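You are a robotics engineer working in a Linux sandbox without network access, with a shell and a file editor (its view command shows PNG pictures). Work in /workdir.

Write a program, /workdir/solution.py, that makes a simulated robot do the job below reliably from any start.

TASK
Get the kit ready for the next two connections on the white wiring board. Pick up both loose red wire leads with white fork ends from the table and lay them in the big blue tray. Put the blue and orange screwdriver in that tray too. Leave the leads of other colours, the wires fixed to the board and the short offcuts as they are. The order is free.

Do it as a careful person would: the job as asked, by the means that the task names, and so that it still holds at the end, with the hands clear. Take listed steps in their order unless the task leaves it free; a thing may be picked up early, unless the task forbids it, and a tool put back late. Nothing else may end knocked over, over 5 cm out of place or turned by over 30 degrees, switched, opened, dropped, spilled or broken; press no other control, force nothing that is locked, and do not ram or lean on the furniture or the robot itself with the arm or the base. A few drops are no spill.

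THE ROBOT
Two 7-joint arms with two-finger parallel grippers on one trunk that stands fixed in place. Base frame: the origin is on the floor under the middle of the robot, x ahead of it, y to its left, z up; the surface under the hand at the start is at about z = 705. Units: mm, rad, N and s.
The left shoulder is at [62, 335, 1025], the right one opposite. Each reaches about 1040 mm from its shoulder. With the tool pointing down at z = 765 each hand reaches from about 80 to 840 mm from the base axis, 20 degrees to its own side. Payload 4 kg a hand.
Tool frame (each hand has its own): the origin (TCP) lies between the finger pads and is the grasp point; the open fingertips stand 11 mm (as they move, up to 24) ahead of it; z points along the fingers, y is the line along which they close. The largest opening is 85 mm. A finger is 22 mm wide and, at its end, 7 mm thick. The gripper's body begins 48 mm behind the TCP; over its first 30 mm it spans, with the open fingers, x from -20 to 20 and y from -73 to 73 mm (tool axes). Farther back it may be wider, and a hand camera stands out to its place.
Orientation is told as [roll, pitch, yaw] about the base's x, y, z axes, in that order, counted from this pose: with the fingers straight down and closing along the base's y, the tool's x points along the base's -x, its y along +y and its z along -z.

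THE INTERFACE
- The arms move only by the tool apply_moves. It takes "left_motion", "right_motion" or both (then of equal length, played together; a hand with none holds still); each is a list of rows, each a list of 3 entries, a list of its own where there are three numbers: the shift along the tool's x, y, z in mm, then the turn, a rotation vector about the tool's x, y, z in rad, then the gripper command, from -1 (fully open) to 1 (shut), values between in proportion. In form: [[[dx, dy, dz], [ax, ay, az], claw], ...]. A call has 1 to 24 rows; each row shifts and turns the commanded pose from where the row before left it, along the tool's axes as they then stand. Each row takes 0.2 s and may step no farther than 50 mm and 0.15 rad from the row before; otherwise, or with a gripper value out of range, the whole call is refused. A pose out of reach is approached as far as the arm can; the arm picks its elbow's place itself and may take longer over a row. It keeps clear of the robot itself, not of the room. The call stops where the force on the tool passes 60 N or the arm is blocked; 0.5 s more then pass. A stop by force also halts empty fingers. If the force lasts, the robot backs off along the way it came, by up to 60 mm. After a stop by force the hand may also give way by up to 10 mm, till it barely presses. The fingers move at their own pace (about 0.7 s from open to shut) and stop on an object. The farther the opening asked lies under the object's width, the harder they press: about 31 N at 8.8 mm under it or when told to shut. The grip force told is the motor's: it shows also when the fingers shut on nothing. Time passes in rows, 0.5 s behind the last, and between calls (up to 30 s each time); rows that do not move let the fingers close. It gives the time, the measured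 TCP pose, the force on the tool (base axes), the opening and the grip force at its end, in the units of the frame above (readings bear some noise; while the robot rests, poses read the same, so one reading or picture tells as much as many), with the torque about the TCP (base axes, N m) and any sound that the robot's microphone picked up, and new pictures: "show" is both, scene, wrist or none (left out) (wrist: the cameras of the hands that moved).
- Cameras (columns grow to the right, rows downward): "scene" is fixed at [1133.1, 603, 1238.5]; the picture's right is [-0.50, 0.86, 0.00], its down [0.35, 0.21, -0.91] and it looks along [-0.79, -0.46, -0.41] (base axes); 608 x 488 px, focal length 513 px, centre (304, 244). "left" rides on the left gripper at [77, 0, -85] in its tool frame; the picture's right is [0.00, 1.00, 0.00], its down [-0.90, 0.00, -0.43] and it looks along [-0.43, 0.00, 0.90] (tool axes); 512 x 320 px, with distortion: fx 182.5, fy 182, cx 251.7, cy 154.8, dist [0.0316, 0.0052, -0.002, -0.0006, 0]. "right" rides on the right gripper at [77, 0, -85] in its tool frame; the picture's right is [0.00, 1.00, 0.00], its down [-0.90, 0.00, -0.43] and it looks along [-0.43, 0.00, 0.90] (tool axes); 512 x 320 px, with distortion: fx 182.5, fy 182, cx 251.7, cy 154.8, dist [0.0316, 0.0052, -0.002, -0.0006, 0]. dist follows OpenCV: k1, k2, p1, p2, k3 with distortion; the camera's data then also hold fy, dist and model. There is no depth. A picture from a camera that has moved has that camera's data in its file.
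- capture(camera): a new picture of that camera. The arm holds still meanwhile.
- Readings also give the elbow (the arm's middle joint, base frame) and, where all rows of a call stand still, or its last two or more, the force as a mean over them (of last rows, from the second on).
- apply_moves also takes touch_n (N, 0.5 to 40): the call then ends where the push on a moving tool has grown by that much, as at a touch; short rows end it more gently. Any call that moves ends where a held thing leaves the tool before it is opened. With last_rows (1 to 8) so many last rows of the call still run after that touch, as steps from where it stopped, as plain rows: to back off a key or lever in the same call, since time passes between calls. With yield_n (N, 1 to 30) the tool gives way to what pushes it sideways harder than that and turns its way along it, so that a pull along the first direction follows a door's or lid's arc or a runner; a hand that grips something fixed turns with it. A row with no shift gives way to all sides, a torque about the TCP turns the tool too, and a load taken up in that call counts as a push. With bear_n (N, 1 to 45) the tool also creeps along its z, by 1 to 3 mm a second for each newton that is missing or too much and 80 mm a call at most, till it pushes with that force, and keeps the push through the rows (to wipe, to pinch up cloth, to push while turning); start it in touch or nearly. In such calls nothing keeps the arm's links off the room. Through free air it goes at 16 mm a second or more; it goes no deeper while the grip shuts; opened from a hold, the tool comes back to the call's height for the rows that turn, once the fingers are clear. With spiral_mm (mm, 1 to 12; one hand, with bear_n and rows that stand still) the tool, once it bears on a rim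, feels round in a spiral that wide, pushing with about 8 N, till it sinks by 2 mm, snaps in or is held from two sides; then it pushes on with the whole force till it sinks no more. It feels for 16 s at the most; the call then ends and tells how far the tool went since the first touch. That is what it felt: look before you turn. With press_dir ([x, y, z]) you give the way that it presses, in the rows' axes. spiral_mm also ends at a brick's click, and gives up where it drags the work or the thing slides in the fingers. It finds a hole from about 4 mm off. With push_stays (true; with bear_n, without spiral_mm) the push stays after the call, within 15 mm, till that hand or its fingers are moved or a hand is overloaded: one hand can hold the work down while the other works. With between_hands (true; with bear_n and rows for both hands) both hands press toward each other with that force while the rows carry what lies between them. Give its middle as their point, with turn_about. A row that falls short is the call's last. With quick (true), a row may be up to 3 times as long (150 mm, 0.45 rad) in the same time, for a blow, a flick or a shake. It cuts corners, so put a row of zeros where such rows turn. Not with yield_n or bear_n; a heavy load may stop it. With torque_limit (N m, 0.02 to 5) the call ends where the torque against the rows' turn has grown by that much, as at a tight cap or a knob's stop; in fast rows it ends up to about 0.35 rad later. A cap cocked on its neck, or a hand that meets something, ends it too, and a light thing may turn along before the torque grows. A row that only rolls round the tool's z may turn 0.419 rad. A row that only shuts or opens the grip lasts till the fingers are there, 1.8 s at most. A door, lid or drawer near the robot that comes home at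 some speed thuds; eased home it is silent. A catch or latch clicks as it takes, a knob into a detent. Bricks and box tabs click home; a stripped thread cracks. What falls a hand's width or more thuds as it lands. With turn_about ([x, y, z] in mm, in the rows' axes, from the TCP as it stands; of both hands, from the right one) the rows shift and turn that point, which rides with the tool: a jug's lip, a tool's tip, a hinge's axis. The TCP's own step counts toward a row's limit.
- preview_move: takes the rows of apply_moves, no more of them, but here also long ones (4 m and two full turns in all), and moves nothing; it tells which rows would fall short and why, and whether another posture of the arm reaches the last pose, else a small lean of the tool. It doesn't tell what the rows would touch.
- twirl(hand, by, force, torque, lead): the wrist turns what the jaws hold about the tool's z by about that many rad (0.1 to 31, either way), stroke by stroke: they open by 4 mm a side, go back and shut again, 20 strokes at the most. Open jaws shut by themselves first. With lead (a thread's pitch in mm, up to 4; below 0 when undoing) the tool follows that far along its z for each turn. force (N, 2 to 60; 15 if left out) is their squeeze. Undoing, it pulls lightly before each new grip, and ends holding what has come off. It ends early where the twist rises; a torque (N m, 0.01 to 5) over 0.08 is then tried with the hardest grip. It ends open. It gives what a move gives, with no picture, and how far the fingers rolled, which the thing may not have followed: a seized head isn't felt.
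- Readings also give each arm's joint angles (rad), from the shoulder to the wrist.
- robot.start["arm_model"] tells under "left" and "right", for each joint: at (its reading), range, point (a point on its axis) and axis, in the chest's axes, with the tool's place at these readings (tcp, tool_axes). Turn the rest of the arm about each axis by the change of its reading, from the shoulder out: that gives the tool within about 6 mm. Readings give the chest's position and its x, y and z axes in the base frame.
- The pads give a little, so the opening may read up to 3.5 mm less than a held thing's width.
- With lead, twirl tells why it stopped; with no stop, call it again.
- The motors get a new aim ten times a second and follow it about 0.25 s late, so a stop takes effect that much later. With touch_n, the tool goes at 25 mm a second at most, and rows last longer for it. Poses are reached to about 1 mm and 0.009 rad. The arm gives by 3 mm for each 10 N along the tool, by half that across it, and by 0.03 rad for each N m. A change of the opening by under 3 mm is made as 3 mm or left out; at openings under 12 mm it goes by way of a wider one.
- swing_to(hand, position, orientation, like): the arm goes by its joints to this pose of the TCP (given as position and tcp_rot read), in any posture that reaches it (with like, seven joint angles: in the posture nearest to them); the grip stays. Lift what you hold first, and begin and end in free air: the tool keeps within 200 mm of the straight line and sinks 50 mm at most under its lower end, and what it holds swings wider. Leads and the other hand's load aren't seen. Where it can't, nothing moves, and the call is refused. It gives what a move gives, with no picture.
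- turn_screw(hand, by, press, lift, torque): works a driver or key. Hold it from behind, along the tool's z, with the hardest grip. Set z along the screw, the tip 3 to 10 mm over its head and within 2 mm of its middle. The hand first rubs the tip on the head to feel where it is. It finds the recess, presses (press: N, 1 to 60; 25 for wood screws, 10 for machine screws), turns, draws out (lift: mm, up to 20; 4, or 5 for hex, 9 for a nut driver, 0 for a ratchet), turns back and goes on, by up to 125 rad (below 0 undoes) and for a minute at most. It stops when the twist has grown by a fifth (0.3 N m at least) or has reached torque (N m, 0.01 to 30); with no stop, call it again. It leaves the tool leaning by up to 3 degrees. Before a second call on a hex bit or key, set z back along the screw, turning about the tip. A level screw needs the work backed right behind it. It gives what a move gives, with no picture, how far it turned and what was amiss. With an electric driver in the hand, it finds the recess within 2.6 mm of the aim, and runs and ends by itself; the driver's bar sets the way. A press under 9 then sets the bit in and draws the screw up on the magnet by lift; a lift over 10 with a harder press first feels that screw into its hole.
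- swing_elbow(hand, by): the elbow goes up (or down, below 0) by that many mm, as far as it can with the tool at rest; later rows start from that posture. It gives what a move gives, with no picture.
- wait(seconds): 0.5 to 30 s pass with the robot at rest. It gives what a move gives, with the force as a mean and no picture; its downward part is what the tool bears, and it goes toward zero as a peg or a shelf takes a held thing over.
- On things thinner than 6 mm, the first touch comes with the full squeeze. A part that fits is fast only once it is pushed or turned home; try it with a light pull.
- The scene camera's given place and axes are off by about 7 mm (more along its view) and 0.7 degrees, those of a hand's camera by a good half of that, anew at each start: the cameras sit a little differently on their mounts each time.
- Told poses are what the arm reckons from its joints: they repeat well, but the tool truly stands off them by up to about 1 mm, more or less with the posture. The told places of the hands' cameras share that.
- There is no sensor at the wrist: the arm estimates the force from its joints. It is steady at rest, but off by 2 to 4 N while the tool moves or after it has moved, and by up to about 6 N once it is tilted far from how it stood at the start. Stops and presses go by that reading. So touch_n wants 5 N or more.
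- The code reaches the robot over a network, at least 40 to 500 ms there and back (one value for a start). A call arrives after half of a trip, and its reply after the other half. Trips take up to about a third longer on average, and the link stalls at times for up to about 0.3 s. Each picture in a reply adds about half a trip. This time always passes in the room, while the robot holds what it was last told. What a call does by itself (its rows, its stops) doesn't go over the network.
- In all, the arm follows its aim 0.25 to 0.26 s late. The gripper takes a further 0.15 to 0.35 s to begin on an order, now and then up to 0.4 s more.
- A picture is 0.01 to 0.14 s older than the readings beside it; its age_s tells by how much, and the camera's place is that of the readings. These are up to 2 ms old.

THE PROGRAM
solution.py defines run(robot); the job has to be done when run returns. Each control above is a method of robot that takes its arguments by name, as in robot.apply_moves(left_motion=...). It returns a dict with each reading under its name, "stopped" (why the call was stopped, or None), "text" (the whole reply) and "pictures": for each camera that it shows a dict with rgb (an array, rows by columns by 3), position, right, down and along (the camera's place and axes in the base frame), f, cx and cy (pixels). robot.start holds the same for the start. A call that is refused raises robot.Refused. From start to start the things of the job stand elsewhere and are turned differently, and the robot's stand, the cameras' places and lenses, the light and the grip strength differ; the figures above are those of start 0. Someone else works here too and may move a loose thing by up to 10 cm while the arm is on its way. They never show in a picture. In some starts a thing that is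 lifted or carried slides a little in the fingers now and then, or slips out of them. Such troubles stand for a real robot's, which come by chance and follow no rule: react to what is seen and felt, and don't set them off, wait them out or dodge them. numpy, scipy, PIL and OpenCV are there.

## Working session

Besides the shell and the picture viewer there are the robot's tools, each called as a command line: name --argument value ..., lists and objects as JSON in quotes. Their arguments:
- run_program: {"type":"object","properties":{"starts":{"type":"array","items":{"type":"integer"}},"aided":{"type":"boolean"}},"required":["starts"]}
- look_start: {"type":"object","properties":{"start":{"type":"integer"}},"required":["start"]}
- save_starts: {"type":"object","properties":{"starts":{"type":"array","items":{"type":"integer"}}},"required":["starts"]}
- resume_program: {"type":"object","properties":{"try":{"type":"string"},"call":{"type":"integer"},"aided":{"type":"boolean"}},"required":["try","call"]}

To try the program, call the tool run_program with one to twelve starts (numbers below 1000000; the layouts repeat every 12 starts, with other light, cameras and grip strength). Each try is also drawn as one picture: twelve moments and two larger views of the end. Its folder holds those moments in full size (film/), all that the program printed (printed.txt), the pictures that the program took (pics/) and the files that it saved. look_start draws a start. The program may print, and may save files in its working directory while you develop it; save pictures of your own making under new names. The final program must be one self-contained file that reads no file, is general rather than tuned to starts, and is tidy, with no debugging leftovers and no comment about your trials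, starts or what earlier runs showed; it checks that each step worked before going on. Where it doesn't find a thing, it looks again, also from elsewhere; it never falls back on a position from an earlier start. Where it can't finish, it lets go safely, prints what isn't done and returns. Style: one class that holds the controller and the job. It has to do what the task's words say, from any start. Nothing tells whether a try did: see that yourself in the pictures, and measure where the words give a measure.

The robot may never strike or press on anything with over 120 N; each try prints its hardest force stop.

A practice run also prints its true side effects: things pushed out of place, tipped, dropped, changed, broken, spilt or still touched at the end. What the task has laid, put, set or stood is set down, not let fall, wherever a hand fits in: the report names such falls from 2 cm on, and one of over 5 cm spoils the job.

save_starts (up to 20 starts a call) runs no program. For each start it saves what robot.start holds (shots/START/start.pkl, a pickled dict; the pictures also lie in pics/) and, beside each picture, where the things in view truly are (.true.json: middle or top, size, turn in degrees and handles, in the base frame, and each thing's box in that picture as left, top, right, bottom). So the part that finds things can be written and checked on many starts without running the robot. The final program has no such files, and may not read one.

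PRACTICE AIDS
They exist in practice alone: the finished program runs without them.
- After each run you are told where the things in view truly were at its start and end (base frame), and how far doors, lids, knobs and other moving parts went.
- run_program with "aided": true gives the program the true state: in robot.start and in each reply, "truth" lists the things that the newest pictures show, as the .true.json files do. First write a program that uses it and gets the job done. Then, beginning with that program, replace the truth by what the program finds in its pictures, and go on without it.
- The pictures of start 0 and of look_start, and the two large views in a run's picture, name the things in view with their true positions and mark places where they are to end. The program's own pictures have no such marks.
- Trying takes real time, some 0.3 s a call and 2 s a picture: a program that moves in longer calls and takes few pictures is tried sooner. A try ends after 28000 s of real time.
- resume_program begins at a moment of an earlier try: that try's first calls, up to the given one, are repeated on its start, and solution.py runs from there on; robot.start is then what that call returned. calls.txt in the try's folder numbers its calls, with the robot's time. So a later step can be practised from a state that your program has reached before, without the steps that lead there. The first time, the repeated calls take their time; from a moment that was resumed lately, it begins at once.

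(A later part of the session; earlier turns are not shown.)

run_program --starts '[11,2]'

```text
start 11: the program ran to its end; ended at 169 s after 79 calls; force stops 0; side effects: none; picture: runs/006_start11/film.png
truly, at the start (base frame, mm): fork lead middle [750.0, 94.0, 709.0], turned -123.0 degrees; lead tray middle [529.0, -77.0, 720.0], turned 155.0 degrees; fork lead middle [318.0, 214.0, 710.0], turned -49.0 degrees; cross-head screwdriver middle [375.0, -382.0, 719.0], turned 105.0 degrees; plug-in relay middle [785.0, -371.0, 767.0], turned 90.0 degrees; plug-in relay middle [785.0, -418.0, 767.0], turned 90.0 degrees; long clear terminal cover middle [767.0, -305.0, 750.0], turned 90.0 degrees; right brass pad middle [651.0, 316.0, 749.0], slid to 0.0 (shut 0.0, open 0.0); third rear relay base middle [785.0, -371.0, 739.0], slid to -0.0 (shut 0.0, open 0.0); second rear relay base middle [785.0, -394.0, 739.0], slid to -0.0 (shut 0.0, open 0.0); first rear relay base middle [785.0, -418.0, 739.0], slid to -0.0 (shut 0.0, open 0.0); board wire middle [809.0, -315.0, 757.0], turned 90.0 degrees; board wire middle [806.0, -259.0, 766.0], turned 90.0 degrees; board wire middle [817.0, -308.0, 760.0], turned 90.0 degrees; left brass pad middle [651.0, 360.0, 749.0], slid to 0.0 (shut 0.0, open 0.0); red wire length middle [352.0, 229.0, 709.0], turned to -0.0 degrees (shut 0.0, open 110.0)
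truly, at the end (base frame, mm): fork lead middle [623.0, -106.0, 710.0], turned -136.0 degrees; lead tray middle [530.0, -78.0, 720.0], turned 155.0 degrees; fork lead middle [463.0, -20.0, 710.0], turned -103.0 degrees; cross-head screwdriver middle [500.0, -108.0, 722.0], turned 154.0 degrees; red wire length middle [523.0, -26.0, 711.0], turned to 1.0 degrees (shut 0.0, open 110.0); red wire length middle [495.0, -41.0, 710.0], turned to -0.2 degrees (shut 0.0, open 110.0); red wire length middle [597.0, -54.0, 712.0], turned to -2.1 degrees (shut 0.0, open 110.0); red wire length middle [451.0, 10.0, 709.0], turned to 4.4 degrees (shut 0.0, open 110.0); red wire length middle [600.0, -88.0, 711.0], turned to 6.6 degrees (shut 0.0, open 110.0); red wire length middle [650.0, -96.0, 711.0], turned to 0.8 degrees (shut 0.0, open 110.0); black wire length middle [754.0, 72.0, 707.0], turned to 0.0 degrees (shut 0.0, open 110.0); short clear terminal cover middle [771.0, -127.0, 750.0], turned 90.0 degrees; board wire middle [783.0, -131.0, 770.0], turned 90.0 degrees; third covered short block screw middle [773.0, -118.0, 740.0], turned to 0.0 degrees (shut 0.0, open 1440.0); second covered short block screw middle [773.0, -127.0, 740.0], turned to 0.0 degrees (shut 0.0, open 1440.0); yellow wire length middle [795.0, -104.0, 767.0], turned to 0.0 degrees (shut 0.0, open 110.0)
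truly, parts that move: right brass pad slides from 0 (shut) to 0 (open) mm: 0 at the start, 0 to 0 on the way, 0 at the end; third rear relay base slides from 0 (shut) to 0 (open) mm: -0 at the start, -0 to -0 on the way, -0 at the end; second rear relay base slides from 0 (shut) to 0 (open) mm: -0 at the start, -0 to -0 on the way, -0 at the end; first rear relay base slides from 0 (shut) to 0 (open) mm: -0 at the start, -0 to -0 on the way, -0 at the end; left brass pad slides from 0 (shut) to 0 (open) mm: 0 at the start, 0 to 0 on the way, 0 at the end; red wire length turns from 0 (shut) to 110 (open) degrees: -0 at the start, -0 to -0 on the way, -0 at the end; tester dial turns from 0 (shut) to 80 (open) degrees: 0 at the start, 0 to 0 on the way, 0 at the end; tester relay base slides from 0 (shut) to 0 (open) mm: 0 at the start, 0 to 0 on the way, 0 at the end
Not in the tray: 1 screwdriver

start 2: the program ran to its end; ended at 152 s after 79 calls; force stops 0; side effects: none; picture: runs/006_start2/film.png
truly, at the start (base frame, mm): fork lead middle [568.0, 54.0, 709.0], turned 70.0 degrees; lead tray middle [413.0, -258.0, 720.0], turned 176.0 degrees; fork lead middle [477.0, 400.0, 708.0], turned 143.0 degrees; cross-head screwdriver middle [438.0, -422.0, 719.0], turned -180.0 degrees; red wire length middle [548.0, 33.0, 709.0], turned to 0.1 degrees (shut 0.0, open 110.0); red wire length middle [592.0, 45.0, 710.0], turned to 0.0 degrees (shut 0.0, open 110.0); red wire length middle [452.0, 347.0, 710.0], turned to 0.0 degrees (shut 0.0, open 110.0); plug-in relay middle [735.0, -271.0, 767.0], turned 90.0 degrees; plug-in relay middle [735.0, -318.0, 767.0], turned 90.0 degrees; right brass pad middle [601.0, 416.0, 749.0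], slid to 0.0 (shut 0.0, open 0.0); blue wire length middle [693.0, 235.0, 707.0], turned to 0.0 degrees (shut 0.0, open 110.0); long clear terminal cover middle [717.0, -205.0, 750.0], turned 90.0 degrees; red wire length middle [602.0, 12.0, 711.0], turned to 0.0 degrees (shut 0.0, open 110.0); black wire length middle [704.0, 172.0, 707.0], turned to 0.0 degrees (shut 0.0, open 110.0); red wire length middle [447.0, 379.0, 708.0], turned to -0.0 degrees (shut 0.0, open 110.0); red wire length middle [510.0, 399.0, 707.0], turned to 0.0 degrees (shut 0.0, open 110.0)
truly, at the end (base frame, mm): fork lead middle [469.0, -217.0, 711.0], turned 58.0 degrees; lead tray middle [414.0, -259.0, 720.0], turned 176.0 degrees; fork lead middle [345.0, -245.0, 710.0], turned 10.0 degrees; cross-head screwdriver middle [417.0, -298.0, 722.0], turned 176.0 degrees; red wire length middle [446.0, -234.0, 711.0], turned to 0.2 degrees (shut 0.0, open 110.0); red wire length middle [352.0, -208.0, 710.0], turned to -0.1 degrees (shut 0.0, open 110.0); red wire length middle [500.0, -223.0, 712.0], turned to 7.3 degrees (shut 0.0, open 110.0); red wire length middle [328.0, -187.0, 711.0], turned to 1.3 degrees (shut 0.0, open 110.0); red wire length middle [523.0, -249.0, 713.0], turned to 0.0 degrees (shut 0.0, open 110.0); red wire length middle [321.0, -268.0, 709.0], turned to 2.8 degrees (shut 0.0, open 110.0); long clear terminal cover middle [717.0, -205.0, 750.0], turned 90.0 degrees; seventh covered long block screw middle [719.0, -196.0, 740.0], turned to 0.0 degrees (shut 0.0, open 1440.0); sixth covered long block screw middle [719.0, -205.0, 740.0], turned to 0.0 degrees (shut 0.0, open 1440.0); fifth covered long block screw middle [719.0, -214.0, 740.0], turned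 to 0.0 degrees (shut 0.0, open 1440.0); fourth covered long block screw middle [719.0, -223.0, 740.0], turned to 0.0 degrees (shut 0.0, open 1440.0); third covered long block screw middle [719.0, -232.0, 740.0], turned to 0.0 degrees (shut 0.0, open 1440.0)
truly, parts that move: red wire length turns from 0 (shut) to 110 (open) degrees: 0.1 at the start, 0.1 to 0.1 on the way, 0.1 at the end; red wire length turns from 0 (shut) to 110 (open) degrees: 0 at the start, 0 to 0 on the way, 0 at the end; red wire length turns from 0 (shut) to 110 (open) degrees: 0 at the start, 0 to 0 on the way, 0 at the end; right brass pad slides from 0 (shut) to 0 (open) mm: 0 at the start, 0 to 0 on the way, 0 at the end; blue wire length turns from 0 (shut) to 110 (open) degrees: 0 at the start, 0 to 0 on the way, 0 at the end; red wire length turns from 0 (shut) to 110 (open) degrees: 0 at the start, 0 to 0 on the way, 0 at the end; black wire length turns from 0 (shut) to 110 (open) degrees: 0 at the start, 0 to 0 on the way, -0 at the end; red wire length turns from 0 (shut) to 110 (open) degrees: -0 at the start, -0 to -0 on the way, -0 at the end
Not in the tray: 1 screwdriver
```

```bash
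cd /workdir && ls && wc -l src/*.py dbg.py && cat src/a_head.py src/b_cam.py
```

```text
dbg.py
dev.py
dev0.py
exp1.py
mont.py
pics
runs
shots
solution.py
src
start0
t1.py
t2.py
t3.py
v
   97 src/a_head.py
  144 src/b_cam.py
  232 src/c_find.py
  104 src/c_plan.py
  457 src/d_ctl.py
   33 dbg.py
 1067 total
"""Lay the two loose red fork leads and the screwdriver in the blue tray.

Each hand first looks over its half of the table and calibrates its camera on
the grain of the table top. Things are found in top views made from the hand
pictures. Each is looked at again just before it is gripped, carried low, set
down by touch on a free place in the tray and then checked there.

Units are mm, rad and N, in the base frame unless told otherwise.
"""
from contextlib import suppress
from itertools import chain, combinations, product
from types import SimpleNamespace

import cv2
import numpy as np
from scipy import ndimage, sparse
from scipy.optimize import least_squares
from scipy.sparse.csgraph import dijkstra
from scipy.spatial import cKDTree
from scipy.spatial.transform import Rotation

# The robot.
SIDE = {"left": 1, "right": -1}
DOWN = np.diag([-1.0, 1.0, -1.0])   # tool axes with the fingers straight down
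FULL_OPENING = 85.0
FINGER_WIDTH = 22.0
FINGER_THICKNESS = 7.0
WRIST_TO_TCP = 310.0
REACH = (285.0, 712.0)              # shoulder to wrist, with the elbow off its stops
CAMERA_PLACE = np.array([77.0, 0.0, -85.0])
TOUCH_FORCE = 6.0

# The things.
NOMINAL_TABLE = 705.0
WORK_AREA = ((180.0, -700.0), (950.0, 850.0))
TRAY_SIZE = np.array([280.0, 190.0])
TRAY_HEIGHT = 30.0
WIRE_HEIGHT = 3.0                   # of a lying lead's centre line
WIRE_LENGTH = 84.0                  # of a lead's red part
HANDLE_RADIUS = 14.5
HANDLE_LENGTH = 105.0
DRIVER_LENGTH = 175.0

# The job. Heights are those of the fingertips over the table.
KIT = {"screwdriver": 1, "lead": 2}
TRIES_PER_THING = 5
CARRY_HEIGHT = 45.0                 # just clears the tray's rim
CLEAR_HEIGHT = 105.0                # clears all that stands on the table
# Poses for looking over one half of the table: x, outward y, height, twist, tilt.
SURVEY_POSES = ((490, 280, 200, 1.6, 0.0), (460, 300, 280, 0.3, 0.1),
                (580, 230, 260, 0.0, 0.3), (500, 280, 170, -1.6, 0.0))
SPARE_POSES = ((500, 60, 200, -1.5, 0.1), (520, 40, 240, 0.0, 0.3), (480, 60, 180, 1.5, 0.0))
SEARCH_PLACES = ((660, 180), (400, 180), (400, 520), (660, 520),
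                 (400, -130), (640, -130), (600, -420), (400, -420))


# ---------------------------------------------------------------- geometry

def unit(angle):
    return np.array([np.cos(angle), np.sin(angle)])


def heading(vector):
    return float(np.arctan2(vector[1], vector[0]))


def turn(angle):
    """Matrix whose columns are the plane's axes turned by this angle."""
    return np.column_stack([unit(angle), unit(angle + np.pi / 2)])


def at_height(xy, z):
    xy = np.asarray(xy, float)[..., :2]
    return np.concatenate([xy, np.full(xy.shape[:-1] + (1,), float(z))], axis=-1)


def nearest_angle(angle, wanted, period):
    """The angle, changed by whole periods to lie nearest to the wanted one."""
    return wanted + (angle - wanted + period / 2) % period - period / 2


def box_distance(local, half):
    """Distance of points from a box about the origin; below 0 inside it."""
    over = np.abs(local) - half
    return np.linalg.norm(np.maximum(over, 0), axis=-1) + np.minimum(over.max(axis=-1), 0)


def tool_axes(yaw, lean):
    """Axes of a tool that points down, is turned by yaw and then leant."""
    return (Rotation.from_rotvec(lean) * Rotation.from_euler("z", yaw)).as_matrix() @ DOWN


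def tip_reach(opening):
    """How far the fingertips stand ahead of the TCP; they swing on an arc."""
    return float(np.sqrt(57.0 ** 2 - (opening / 2 - 6.0) ** 2) - 33.0)


# ----------------------------------------------------------------- cameras

def make_view(picture, mount=None):
    """A picture with its camera, corrected by a shift and a turn on its mount."""
    mount = np.zeros(6) if mount is None else mount
    axes = np.column_stack([picture["right"], picture["down"], picture["along"]])
    return SimpleNamespace(
        rgb=picture["rgb"],
        origin=np.asarray(picture["position"], float) + axes @ mount[:3],
        axes=axes @ Rotation.from_rotvec(mount[3:]).as_matrix(),
        focal=np.array([picture["f"], picture.get("fy", picture["f"])]),
        centre=np.array([picture["cx"], picture["cy"]]),
        dist=np.asarray(picture.get("dist", np.zeros(5)), float),
        free=np.ones(picture["rgb"].shape[:2], np.uint8))


def hand_view(shot, mount):
    """The view of a hand's camera, with the gripper masked out of it."""
    view = make_view(shot.picture, mount)
    half, tip = shot.opening / 2, tip_reach(shot.opening)
    pad = list(product((-13, 13), (half - 2, half + 10), (tip - 42, tip + 2)))
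    links = (list(product((-17, 17), (half - 2, half + 34), (tip - 39,)))
             + list(product((-22, 22), (0, 80), (-62,))))
    for corners, side in product((pad, links), (1, -1)):
        points = shot.position + (np.array(corners) * [1, side, 1]) @ shot.axes.T
        outline = cv2.convexHull(project(view, points).round().astype(np.int32))
        cv2.fillConvexPoly(view.free, outline, 0)
    view.free[int(0.85 * len(view.free)):] = 0
    return view


def project(view, points):
    """Pixels at which these points show."""
    local = (points - view.origin) @ view.axes
    depth = np.maximum(local[..., 2], 1e-3)
    x, y = (np.clip(local[..., i] / depth, -4, 4) for i in (0, 1))
    k1, k2, p1, p2, k3 = view.dist
    r2 = x * x + y * y
    gain = 1 + r2 * (k1 + r2 * (k2 + r2 * k3))
    u = x * gain + 2 * p1 * x * y + p2 * (r2 + 2 * x * x)
    v = y * gain + 2 * p2 * x * y + p1 * (r2 + 2 * y * y)
    return np.stack([u, v], axis=-1) * view.focal + view.centre


def on_plane(view, pixels, z):
    """Where the rays through these pixels meet the level z."""
    scaled = (np.asarray(pixels, float).reshape(-1, 1, 2) - view.centre) / view.focal
    rays = at_height(cv2.undistortPoints(scaled, np.eye(3), view.dist)[:, 0], 1) @ view.axes.T
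    scale = (z - view.origin[2]) / np.minimum(rays[:, 2], -1e-3)
    return view.origin[:2] + rays[:, :2] * scale[:, None]


def top_view(view, area, z, step):
    """The picture laid on the level z: rows run along x, columns along y."""
    low, high = np.asarray(area, float)
    xy = np.stack(np.meshgrid(np.arange(low[0], high[0], step),
                              np.arange(low[1], high[1], step), indexing="ij"), axis=-1)
    pixels = project(view, at_height(xy, z)).astype(np.float32)
    steep = np.linalg.norm(xy - view.origin[:2], axis=-1) < 4 * (view.origin[2] - z)
    return SimpleNamespace(
        rgb=cv2.remap(view.rgb, pixels, None, cv2.INTER_CUBIC, borderMode=cv2.BORDER_REPLICATE),
        seen=steep & (cv2.remap(view.free, pixels, None, cv2.INTER_NEAREST) > 0),
        xy=xy, corner=low, step=step)


def around(xy, radius):
    return np.asarray(xy)[:2] - radius, np.asarray(xy)[:2] + radius


def sample(top, image, xy, outside=0.0):
    """Values of an image that has the grid of this top view, at these places."""
    index = np.moveaxis((np.asarray(xy) - top.corner) / top.step, -1, 0)
    return ndimage.map_coordinates(np.asarray(image, np.float32), index, order=1, cval=outside)


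def grain(view, area, z):
    """Top view with the table's mottling, rid of its seams and its sheen."""
    top = top_view(view, area, z, 1.5)
    grey = cv2.medianBlur(top.rgb.max(axis=2), 7)
    bare = top.seen & (grey < 2.5 * np.percentile(grey[top.seen], 30))
    top.bare = ndimage.binary_erosion(bare, iterations=3)
    level, weight = np.log(grey.astype(np.float32) + 8), top.bare.astype(np.float32)
    fine, coarse = (cv2.GaussianBlur(level * weight, (0, 0), sigma)
                    / (cv2.GaussianBlur(weight, (0, 0), sigma) + 1e-4) for sigma in (1.2, 9))
    top.grain = np.clip(fine - coarse, -0.25, 0.25) * weight
    return top


def match_grain(first, second, search, half=18):
    """Pairs of places at which two top views show the same patch of table."""
    pairs, edge = [], half + search
    for row, col in product(*(range(edge, size - edge, half) for size in first.bare.shape)):
        patch = np.s_[row - half:row + half + 1, col - half:col + half + 1]
        if min(first.bare[patch].mean(), second.bare[patch].mean()) < 0.93:
            continue
        score = cv2.matchTemplate(
            second.grain[row - edge:row + edge + 1, col - edge:col + edge + 1],
            first.grain[patch], cv2.TM_CCOEFF_NORMED)
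        i, j = np.unravel_index(score.argmax(), score.shape)
        if score[i, j] < 0.7 or min(i, j) == 0 or max(i, j) == 2 * search:
            continue
        fine = [(after - before) / (2 * (2 * peak - before - after) + 1e-9)
                for before, peak, after in (score[i - 1:i + 2, j], score[i, j - 1:j + 2])]
        place = first.xy[row, col]
        pairs.append((place, place + (np.array([i, j]) - search + fine) * first.step))
    return np.array(pairs)


def calibrate(shots):
    """The camera mount and table height that make these pictures of the table agree.

    Returns them with the number of patches that bear them out.
    """
    expected = np.r_[np.zeros(6), NOMINAL_TABLE]
    spread = np.array([4, 4, 4, 0.008, 0.008, 0.008, 5])
    area = around(np.mean([shot.position for shot in shots], axis=0), 380)
    state, support = expected, 0

    def gaps(state, matches):
        views = [make_view(shot.picture, state[:6]) for shot in shots]
        return np.concatenate([on_plane(views[i], a, state[6]) - on_plane(views[j], b, state[6])
                               for i, j, a, b in matches])

    def misfit(state, matches):
        return np.r_[gaps(state, matches).ravel(), 2 * (state - expected) / spread]

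    for search, tolerance in ((22, 3.0), (5, 1.0)):
        views = [hand_view(shot, state[:6]) for shot in shots]
        tops = [grain(view, area, state[6]) for view in views]
        matches = []
        for i, j in combinations(range(len(shots)), 2):
            pairs = match_grain(tops[i], tops[j], search)
            if len(pairs):
                pairs = at_height(pairs, state[6])
                matches.append((i, j, project(views[i], pairs[:, 0]), project(views[j], pairs[:, 1])))
        if not matches:
            break
        for loss in ("soft_l1", "cauchy"):
            state = least_squares(misfit, state, args=(matches,), loss=loss,
                                  f_scale=tolerance, x_scale=spread).x
        support = int((np.linalg.norm(gaps(state, matches), axis=1) < 2).sum())
    return state[:6], float(state[6]), support
```

```bash
cd /workdir && cat src/c_find.py
```

```text
# ---------------------------------------------------------- finding things

def channels(rgb):
    return cv2.split(cv2.GaussianBlur(rgb.astype(np.float32), (0, 0), 0.7))


def tray_blue(rgb):
    r, g, b = channels(rgb)
    return (b - r > 0.2 * b + 6) & (g - r > 0.24 * (b - r)) & (g - r < 0.85 * (b - r))


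def handle_blue(rgb):
    r, g, b = channels(rgb)
    return (b - g > 0.2 * b + 5) & (b - r > 0.15 * b) & (g - r < 0.24 * (b - r))


def handle_orange(rgb):
    r, g, b = channels(rgb)
    return (r - g > 0.27 * r + 8) & (g - b > 0.12 * (r - b))


def redness(rgb):
    """How red each pixel is; orange, yellow, beige and blue give nothing."""
    r, g, b = channels(rgb)
    return np.maximum(r - g - 2.5 * np.maximum(g - b - 0.05 * r, 0), 0)


def blobs(mask, least):
    """The connected parts of a mask that have so many pixels, largest first."""
    count, labels, stats, _ = cv2.connectedComponentsWithStats(mask.astype(np.uint8))
    sizes = stats[:, cv2.CC_STAT_AREA]
    for label in sorted(range(1, count), key=lambda label: -sizes[label]):
        if sizes[label] >= least:
            yield labels == label


def disc(radius):
    size = 2 * int(round(radius)) + 1
    return cv2.getStructuringElement(cv2.MORPH_ELLIPSE, (size, size))


def grow(mask, radius):
    return cv2.dilate(mask.astype(np.uint8), disc(radius)) > 0


def tray_depth(tray, xy, corner=12.0):
    """How far inside the outline of the tray (x, y, yaw) these places lie."""
    local = (np.asarray(xy)[..., :2] - tray[:2]) @ turn(tray[2])
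    return corner - box_distance(local, TRAY_SIZE / 2 - corner)


def tray_silhouette(view, table):
    """The big blue patch of a picture, and its edge cast on levels from foot to rim."""
    hull = np.zeros_like(view.free)
    blue = next(blobs(grow(tray_blue(view.rgb), 3), 1500), None)
    if blue is not None:
        r, _, b = channels(view.rgb)
        blue &= tray_blue(view.rgb) & (b - r > 0.4 * cv2.dilate(b - r, disc(3)))
        blue = cv2.morphologyEx(blue.astype(np.uint8), cv2.MORPH_OPEN, disc(3))
        if blue.any():
            cv2.fillConvexPoly(hull, cv2.convexHull(cv2.findNonZero(blue)), 255)
            edge = grow(blue, 1) & (hull > 0) & grow(hull == 0, 1)
            pixels = np.argwhere(edge & ndimage.binary_erosion(view.free, iterations=4))[::2, ::-1]
            if len(pixels):
                return hull, np.stack([on_plane(view, pixels, table + height)
                                       for height in np.linspace(0, TRAY_HEIGHT, 4)])
    return hull, np.zeros((4, 0, 2))


def find_tray(views, table):
    """The tray's (x, y, yaw), or None unless these views show three of its sides."""
    step, votes, outlines = 6.0, 0, []
    for view in views:
        hull, outline = tray_silhouette(view, table)
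        top = top_view(SimpleNamespace(**{**vars(view), "rgb": hull}), WORK_AREA,
                       table + TRAY_HEIGHT, step)
        votes = votes + np.where(top.rgb > 127, 1.0, -1.0) * top.seen
        outlines.append(outline)
    outline = np.concatenate(outlines, axis=1)
    if outline.shape[1] < 40:
        return None
    offsets = np.moveaxis(np.mgrid[-30:31, -30:31], 0, -1) * step
    guesses = []
    for yaw in np.radians(np.arange(0, 180, 4)):
        shape = (tray_depth(np.array([0, 0, yaw]), offsets) > 0).astype(float)
        score = cv2.filter2D(votes, -1, shape, borderType=cv2.BORDER_CONSTANT)
        guesses.append((score.max(), *top.xy.reshape(-1, 2)[score.argmax()], yaw))
    fit = least_squares(lambda tray: tray_depth(tray, outline).max(axis=0), max(guesses)[1:],
                        loss="cauchy", f_scale=3.0, x_scale=[1, 1, 0.01])
    fitting = np.abs(fit.fun) < 7
    local = (outline[-1, fitting] - fit.x[:2]) @ turn(fit.x[2])
    sides = sum(np.sum((sign * local[:, axis] > TRAY_SIZE[axis] / 2 - 7)
                       & (np.abs(local[:, 1 - axis]) < TRAY_SIZE[1 - axis] / 2 - 15)) >= 8
                for axis, sign in product((0, 1), (1, -1)))
    return fit.x if sides >= 3 and fitting.mean() > 0.7 else None


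def shows_tray_at(view, tray, table):
    """Whether the part of the tray that this view shows bears out this pose."""
    outline = tray_silhouette(view, table)[1]
    fitting = np.abs(tray_depth(tray, outline).max(axis=0)) < 8
    return len(fitting) > 30 and fitting.mean() > 0.8


def find_drivers(view, area, floor):
    """Blue handles with two orange ends; the outline runs from the butt to the tip."""
    top = top_view(view, area, floor + HANDLE_RADIUS - 1, 1.0)
    orange = cv2.morphologyEx((handle_orange(top.rgb) & top.seen).astype(np.uint8),
                              cv2.MORPH_OPEN, disc(1)) > 0
    blue = cv2.morphologyEx((handle_blue(top.rgb) & top.seen).astype(np.uint8),
                            cv2.MORPH_OPEN, disc(2))
    drivers = []
    for sleeve in blobs(cv2.morphologyEx(blue, cv2.MORPH_CLOSE, disc(4)), 500):
        joined = cv2.morphologyEx((sleeve | orange & grow(sleeve, 24)).astype(np.uint8),
                                  cv2.MORPH_CLOSE, disc(4))
        handle = next(blobs(cv2.morphologyEx(joined, cv2.MORPH_OPEN, disc(4)), 1200), None)
        if handle is None:
            continue
        middle = top.xy[handle].mean(axis=0)
        axis = np.linalg.svd(top.xy[handle] - middle, full_matrices=False)[2][0]
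        along, across = ((top.xy[handle] - middle) @ turn(heading(axis))).T
        length, half_way = np.ptp(along), (along.max() + along.min()) / 2
        ends = [np.sum(orange[handle] & (sign * (along - half_way) > length / 4)) for sign in (1, -1)]
        if not (80 < length < 130 and 18 < np.ptp(across) < 55 and min(ends) > 60):
            continue
        centre = middle + half_way * axis
        forward = max(axis, -axis, key=lambda way: shaft_contrast(top, centre, way))
        line = centre + np.outer(np.arange(DRIVER_LENGTH + 1) - HANDLE_LENGTH / 2, forward)
        drivers.append(SimpleNamespace(
            kind="screwdriver", centre=centre, forward=forward, outline=line, radius=HANDLE_RADIUS,
            amount=1.0, whole=length > 97 and top.seen[grow(handle, 4)].all(),
            score=1 - abs(length - HANDLE_LENGTH) / HANDLE_LENGTH))
    return drivers


def shaft_contrast(top, centre, way):
    """How plainly a thin rod leaves the handle in this direction."""
    best = 0.0
    for bend in np.linspace(-0.07, 0.07, 11):
        frame = turn(heading(way) + bend)
        local = np.stack(np.meshgrid(np.arange(60, 116), (-6, 0, 6)), axis=-1)
        left, middle, right = np.stack([sample(top, colour, centre + local @ frame.T)
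                                        for colour in cv2.split(top.rgb)], axis=-1)
        ridge = np.maximum(middle - np.maximum(left, right), 0).max(axis=1)
        groove = np.maximum(np.minimum(left, right) - middle, 0).max(axis=1)
        best = max(best, np.percentile(ridge + groove / 2, 35))
    return best


def resample(curve, step=1.0):
    """The curve with its points evenly spaced."""
    run = np.r_[0, np.cumsum(np.linalg.norm(np.diff(curve, axis=0), axis=1))]
    marks = np.linspace(0, run[-1], max(2, int(round(run[-1] / step)) + 1))
    return np.column_stack([np.interp(marks, run, column) for column in curve.T])


def centre_line(top, mask, strength):
    """The longest way through a thin blob, along its ridge, in steps of 1 mm."""
    xy, weight = top.xy[mask], strength[mask] + 1.0
    tree = cKDTree(xy)
    a, b = tree.query_pairs(1.5 * top.step, output_type="ndarray").T
    length = np.linalg.norm(xy[a] - xy[b], axis=1)
    graph = sparse.csr_matrix((length, (a, b)), shape=(len(xy),) * 2)
    start = dijkstra(graph, directed=False, indices=0).argmax()
    distance, previous = dijkstra(graph, directed=False, indices=start, return_predecessors=True)
    way = [distance.argmax()]
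    while way[-1] != start:
        way.append(previous[way[-1]])
    line = resample(xy[way], 2.0)
    for radius in (7.0, 4.0, 3.0):
        line = np.array([np.average(xy[near], axis=0, weights=weight[near]) if near else point
                         for point, near in zip(line, tree.query_ball_point(line, radius))])
    return resample(ndimage.gaussian_filter1d(line, 0.8, axis=0, mode="nearest"))


def fork_end(top, white, wire):
    """The white sleeve and fork beyond the last point of a wire, and how plain it is."""
    course = heading(wire[-1] - wire[-8])
    bends = np.linspace(-0.9, 0.9, 25)
    rays = wire[-1] + np.arange(5, 19)[:, None, None] * unit(course + bends).T
    scores = sample(top, white, rays).mean(axis=0)
    best = np.argmax(scores * (1 - 0.25 * bends ** 2))
    return wire[-1] + np.outer(np.arange(1, 35), unit(course + bends[best])), scores[best]


def find_leads(view, area, floor, step):
    """Thin red wires with a white end, as if they lay on this floor."""
    top = top_view(view, area, floor + WIRE_HEIGHT, step)
    red = redness(top.rgb) * top.seen
    broad = cv2.morphologyEx(red, cv2.MORPH_OPEN, disc(5 / step))
    handle = cv2.morphologyEx(handle_blue(top.rgb).astype(np.uint8), cv2.MORPH_OPEN, disc(6 / step))
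    thin = np.where(grow(broad > 45, 5 / step) | grow(handle, 7 / step), 0, red - broad)
    mask = (thin > 10) & (thin > 0.4 * cv2.dilate(thin, disc(4 / step)))
    mask = cv2.morphologyEx(mask.astype(np.uint8), cv2.MORPH_CLOSE, disc(2 / step))
    pale = top.rgb.min(axis=2)
    ground = cv2.morphologyEx(pale, cv2.MORPH_OPEN, disc(8 / step))
    white = (pale - ground) / (270.0 - ground)
    cluttered = (top.rgb.max(axis=2) > 170) & ~tray_blue(top.rgb)
    leads = []
    for blob in blobs(grow(mask, 2 / step), 200 / step ** 2):
        wire = centre_line(top, blob, thin * mask)
        width = mask[blob].sum() * step ** 2 / len(wire)
        if not (30 < len(wire) < 220 and width < 9 and np.percentile(thin[blob], 90) > 16):
            continue
        (head, head_white), (tail, tail_white) = (fork_end(top, white, wire[::way]) for way in (-1, 1))
        ends = int(head_white > 0.28) + int(tail_white > 0.28)
        clutter = cluttered[grow(blob, 16 / step) & ~grow(blob, 3 / step)].mean()
        if ends:
            leads.append(SimpleNamespace(
                kind="lead", wire=wire, centre=wire.mean(axis=0),
                outline=np.vstack([head[::-1], wire, tail]), radius=WIRE_HEIGHT,
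                amount=len(wire) / WIRE_LENGTH, whole=ends == 2 and 60 < len(wire) < 135,
                score=min(len(wire), 75) / 75 * ends / 2 * (1 - clutter)))
    return leads


def find_things(view, area, floor, step=1.0):
    return find_drivers(view, area, floor) + find_leads(view, area, floor, step)


def wire_shift(view, wire, floor):
    """How far a wire shows from where it was seen before; None if it has left."""
    top = top_view(view, around(wire.mean(axis=0), 80), floor + WIRE_HEIGHT, 0.5)
    visible = wire[sample(top, ~grow(~top.seen, 4), wire) > 0.9]
    if len(visible) < 15:
        return None
    shifts = np.array(list(product(np.arange(-6, 6.1, 0.5), repeat=2)))
    red = sample(top, redness(top.rgb), visible + shifts[:, None])
    best = np.argmax(red.mean(axis=1) * (1 - 0.02 * np.linalg.norm(shifts, axis=1)))
    return shifts[best] if np.mean(red[best] > 20) > 0.6 else None
```

```bash
cd /workdir && cat src/c_plan.py dbg.py dev.py
```

```text
# ---------------------------------------------------------------- planning

def neighbours(view, thing, tray, floor):
    """Places near a thing that others take up, the tray aside: all, and the bulky ones."""
    top = top_view(view, around(thing.centre, 170), floor + WIRE_HEIGHT, 1.0)
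    r, g, b = channels(top.rgb)
    own = np.isfinite(cKDTree(thing.outline).query(top.xy, distance_upper_bound=thing.radius + 2.5)[0])
    pale = np.minimum(np.minimum(r, g), b)
    white = (pale > 165) & (np.abs(r - b) < 0.15 * pale)
    white = cv2.morphologyEx((white & ~own).astype(np.uint8), cv2.MORPH_OPEN, np.ones((3, 3))) > 0
    coloured = ((b - r > 0.25 * b + 15) | (r - b > 0.45 * r + 20)) & ~own
    coloured &= ~(tray_blue(top.rgb) & (tray_depth(tray, top.xy) > -25))
    bulky = cv2.morphologyEx((white & top.seen).astype(np.uint8), cv2.MORPH_OPEN, disc(6)) > 0
    bulky &= tray_depth(tray, top.xy) < -10
    places = [top.xy[(white | coloured) & top.seen]]
    # A sleeve goes on as a fork and as a wire, which may be as dark as the table.
    for sleeve in blobs(white & top.seen & ~grow(bulky, 4), 40):
        points = top.xy[sleeve]
        middle = points.mean(axis=0)
        axis = np.linalg.svd(points - middle, full_matrices=False)[2][0]
        if 12 < np.ptp(points @ axis) < 40:
            local = np.array(list(product(range(-24, 25, 2), (-2, 2))))
            places.append(middle + local @ turn(heading(axis)).T)
    return np.vstack(places), top.xy[bulky]


def rim_conflict(tray, xy, line, opening):
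    """By how much fingers lowered here would come too near the tray's wall."""
    half = np.array([FINGER_WIDTH / 2, opening / 2 + FINGER_THICKNESS])
    depth = tray_depth(tray, xy + (half * list(product((-1, 0, 1), repeat=2))) @ turn(line).T)
    return max(0.0, 6 - max(depth.min() - 3, -depth.max()))


def plan_driver_grip(driver, tray, failures):
    """Where and with which opening the fingers best take the screwdriver's handle."""
    line, options = heading(driver.forward), []
    for along, opening in product(range(-36, 41, 4), (52.0, 44.0, 37.0)):
        xy = driver.centre + along * driver.forward
        cost = (0.2 * abs(along + 8) + 0.2 * (52 - opening) + 2 * rim_conflict(tray, xy, line, opening)
                + sum(3 * (np.linalg.norm(xy - place) < 10) for place in failures))
        options.append(SimpleNamespace(cost=cost, xy=xy, line=line, opening=opening))
    return min(options, key=lambda option: option.cost)


def plan_lead_grip(lead, others, bulky, tray, failures):
    """Where, along which line and with which opening the fingers best take a lead."""
    wire, half = lead.wire, int(FINGER_WIDTH / 2)
    run = np.arange(len(lead.outline)) - (len(lead.outline) - len(wire)) // 2
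    others, bulky = (points[cKDTree(wire).query(points)[0] < 55] for points in (others, bulky[::3]))
    options = []
    for i, opening in product(range(half - 4, len(wire) - half + 4, 2), (22.0, 15.0)):
        piece = lead.outline[np.abs(run - i) <= half]
        line = heading(piece[-1] - piece[0])
        frame = turn(line)
        across = (piece - wire[i]) @ frame[:, 1]
        xy = wire[i] + frame[:, 1] * (across.max() + across.min()) / 2
        jaws = np.array([half, opening / 2])
        fingers = jaws + [0, FINGER_THICKNESS]

        def lack(points, box, wanted):
            return wanted - box_distance((points - xy) @ frame, box).min(initial=wanted)

        cost = (0.25 * abs(i - len(wire) / 2) + 1.2 * np.ptp(across) + 3 * (opening < 20)
                + 4 * lack(others, jaws, 4) + lack(others, fingers, 4)
                + lack(lead.outline[np.abs(run - i) > 24], fingers, 4)
                + 0.3 * lack(bulky, fingers, 18) + 4 * rim_conflict(tray, xy, line, opening)
                + sum(6 * (np.linalg.norm(xy - place) < 10) for place in failures))
        options.append(SimpleNamespace(cost=cost, xy=xy, line=line, opening=opening))
    return min(options, key=lambda option: option.cost)


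def plan_way(load, start, goal, bulky):
    """A point to pass and a height that keep a carried thing off bulky ones."""
    if len(bulky) == 0:
        return start, CARRY_HEIGHT
    tree, options = cKDTree(bulky), []
    for via in [start] + [start + 90 * unit(angle) for angle in np.arange(12) * np.pi / 6]:
        way = resample(np.array([start, via, goal]), 8.0)
        gaps = tree.query(way[:, None] + load.outline[::6] @ turn(load.yaw).T)[0].min(axis=1)
        if gaps.min() >= min(gaps[0] - 2, load.radius + 20):
            options.append((len(way), via))
    if not options:
        return start, CLEAR_HEIGHT
    return min(options, key=lambda option: option[0])[1], CARRY_HEIGHT


def plan_places(load, tray, contents, yaw):
    """Places in the tray for a hand at this yaw, and how badly each suits its load."""
    local = np.array(list(product(range(-120, 121, 6), range(-72, 73, 6))))
    places = tray[:2] + local @ turn(tray[2]).T
    fingers = np.array(list(product((-1, 1), (-1, 0, 1)))) * [
        FINGER_WIDTH / 2, load.release / 2 + FINGER_THICKNESS]
    shape = np.vstack([load.outline[::6], load.outline[-1:], fingers])
    radius = np.r_[np.full(len(shape) - len(fingers), load.radius), np.zeros(len(fingers))]
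    points = places[:, None] + shape @ turn(yaw).T
    cost = 3 * np.maximum(0, 22 - (tray_depth(tray, points) - radius).min(axis=1))
    for thing in contents:
        gap = (cKDTree(thing.outline).query(points)[0] - radius - thing.radius).min(axis=1)
        cost += 1.5 * np.maximum(0, 20 - gap)
    # Leave room for the rest: the screwdriver along a side, each lead toward an end.
    spread = ((points - tray[:2]) @ turn(tray[2]))[..., 1 if load.kind == "screwdriver" else 0]
    return places, cost - 0.4 * np.maximum(spread.min(axis=1), -spread.max(axis=1))




import pickle as _pk, time as _tm, functools as _ft
def _fmt(v):
    if isinstance(v,np.ndarray): return str(np.round(v,2).tolist()) if v.size<9 else f'<{v.shape}>'
    if isinstance(v,(float,np.floating)): return f'{v:.2f}'
    if isinstance(v,SimpleNamespace): return '{'+' '.join(f'{k}={_fmt(x)}' for k,x in vars(v).items() if k in('kind','centre','score','whole','amount','cost','xy','line','opening') and 'rgb' not in vars(v))+'}'
    if isinstance(v,(list,tuple)): return '['+','.join(map(_fmt,v))+']'
    return str(v)
def run(robot):
    log=open('log.txt','w'); k=KitPacker(robot); views=[]; depth=[0]
    def wrap(name,f,enter):
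        def g(*a,**kw):
            head=f"{k.state['time_s']:6.1f} {'  '*depth[0]}{name} {_fmt(a)} {_fmt(list(kw.items())) if kw else ''}"
            if enter: print(head,file=log,flush=True)
            depth[0]+=1
            try: r=f(*a,**kw)
            except Exception as e: print(head,'RAISED',e,file=log,flush=True); raise
            finally: depth[0]-=1
            if name=='look': views.append((k.state['time_s'],a[0],r)); head+=f' #{len(views)-1}'
            if name=='take_note' and len(a[0])>1: views.extend((k.state['time_s'],'survey',v) for v in a[0])
            h=a[0] if a and isinstance(a[0],str) and a[0] in SIDE else None
            if not enter: print(head,'->',_fmt(r),(f"tip {np.round(k.tip(h),1).tolist()} w {k.width(h)} q {np.round(k.state[h+'_joint angles'],1).tolist()}" if h else ''),[l for l in k.state['text'].split('\n') if 'sound' in l or 'heard' in l] or '',file=log,flush=True)
            return r
        return g
    for n in 'move to_height set_fingers look last_shift choose_place tray_has_stayed lacking'.split(): setattr(k,n,wrap(n,getattr(k,n),False))
    for n in 'fetch inspect pick place look_in_tray free_hand survey take_note'.split(): setattr(k,n,wrap(n,getattr(k,n),True))
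    G=KitPacker.run.__globals__
    for n in 'calibrate find_tray find_things plan_lead_grip plan_driver_grip plan_way'.split(): G[n]=wrap(n,G[n],False)
    if 'hook' in G: hook(k)
    try: k.run()
    finally:
        _pk.dump((views,k.arms,k.tray,k.contents),open('views.pkl','wb')); log.close()
import glob,pickle,time
exec(''.join(open(f).read() for f in sorted(glob.glob('/workdir/src/[a-c]_*.py'))))
def old(run):
    log,tr=pickle.load(open(f'/workdir/runs/{run}/log.pkl','rb'))
    return [SimpleNamespace(hand=h,tag=tag,picture=p,position=np.array(st[h+'_position']),axes=Rotation.from_euler('xyz',st[h+'_tcp_rot']).as_matrix()@DOWN,opening=st[h+'_gripper_width']) for h,tag,p,st in log],tr
def sheet(ims,cols,sc=1.0,out='/workdir/v/m.png'):
    H=max(i.shape[0] for i in ims);W=max(i.shape[1] for i in ims)
    ims=[np.pad(i,((0,H-i.shape[0]),(0,W-i.shape[1]),(0,0))) for i in ims]
    while len(ims)%cols: ims.append(ims[0]*0)
    m=np.vstack([np.hstack(ims[i:i+cols]) for i in range(0,len(ims),cols)])[:,:,::-1]
    cv2.imwrite(out,cv2.resize(m,None,fx=sc,fy=sc,interpolation=cv2.INTER_AREA if sc<1 else cv2.INTER_CUBIC))
```

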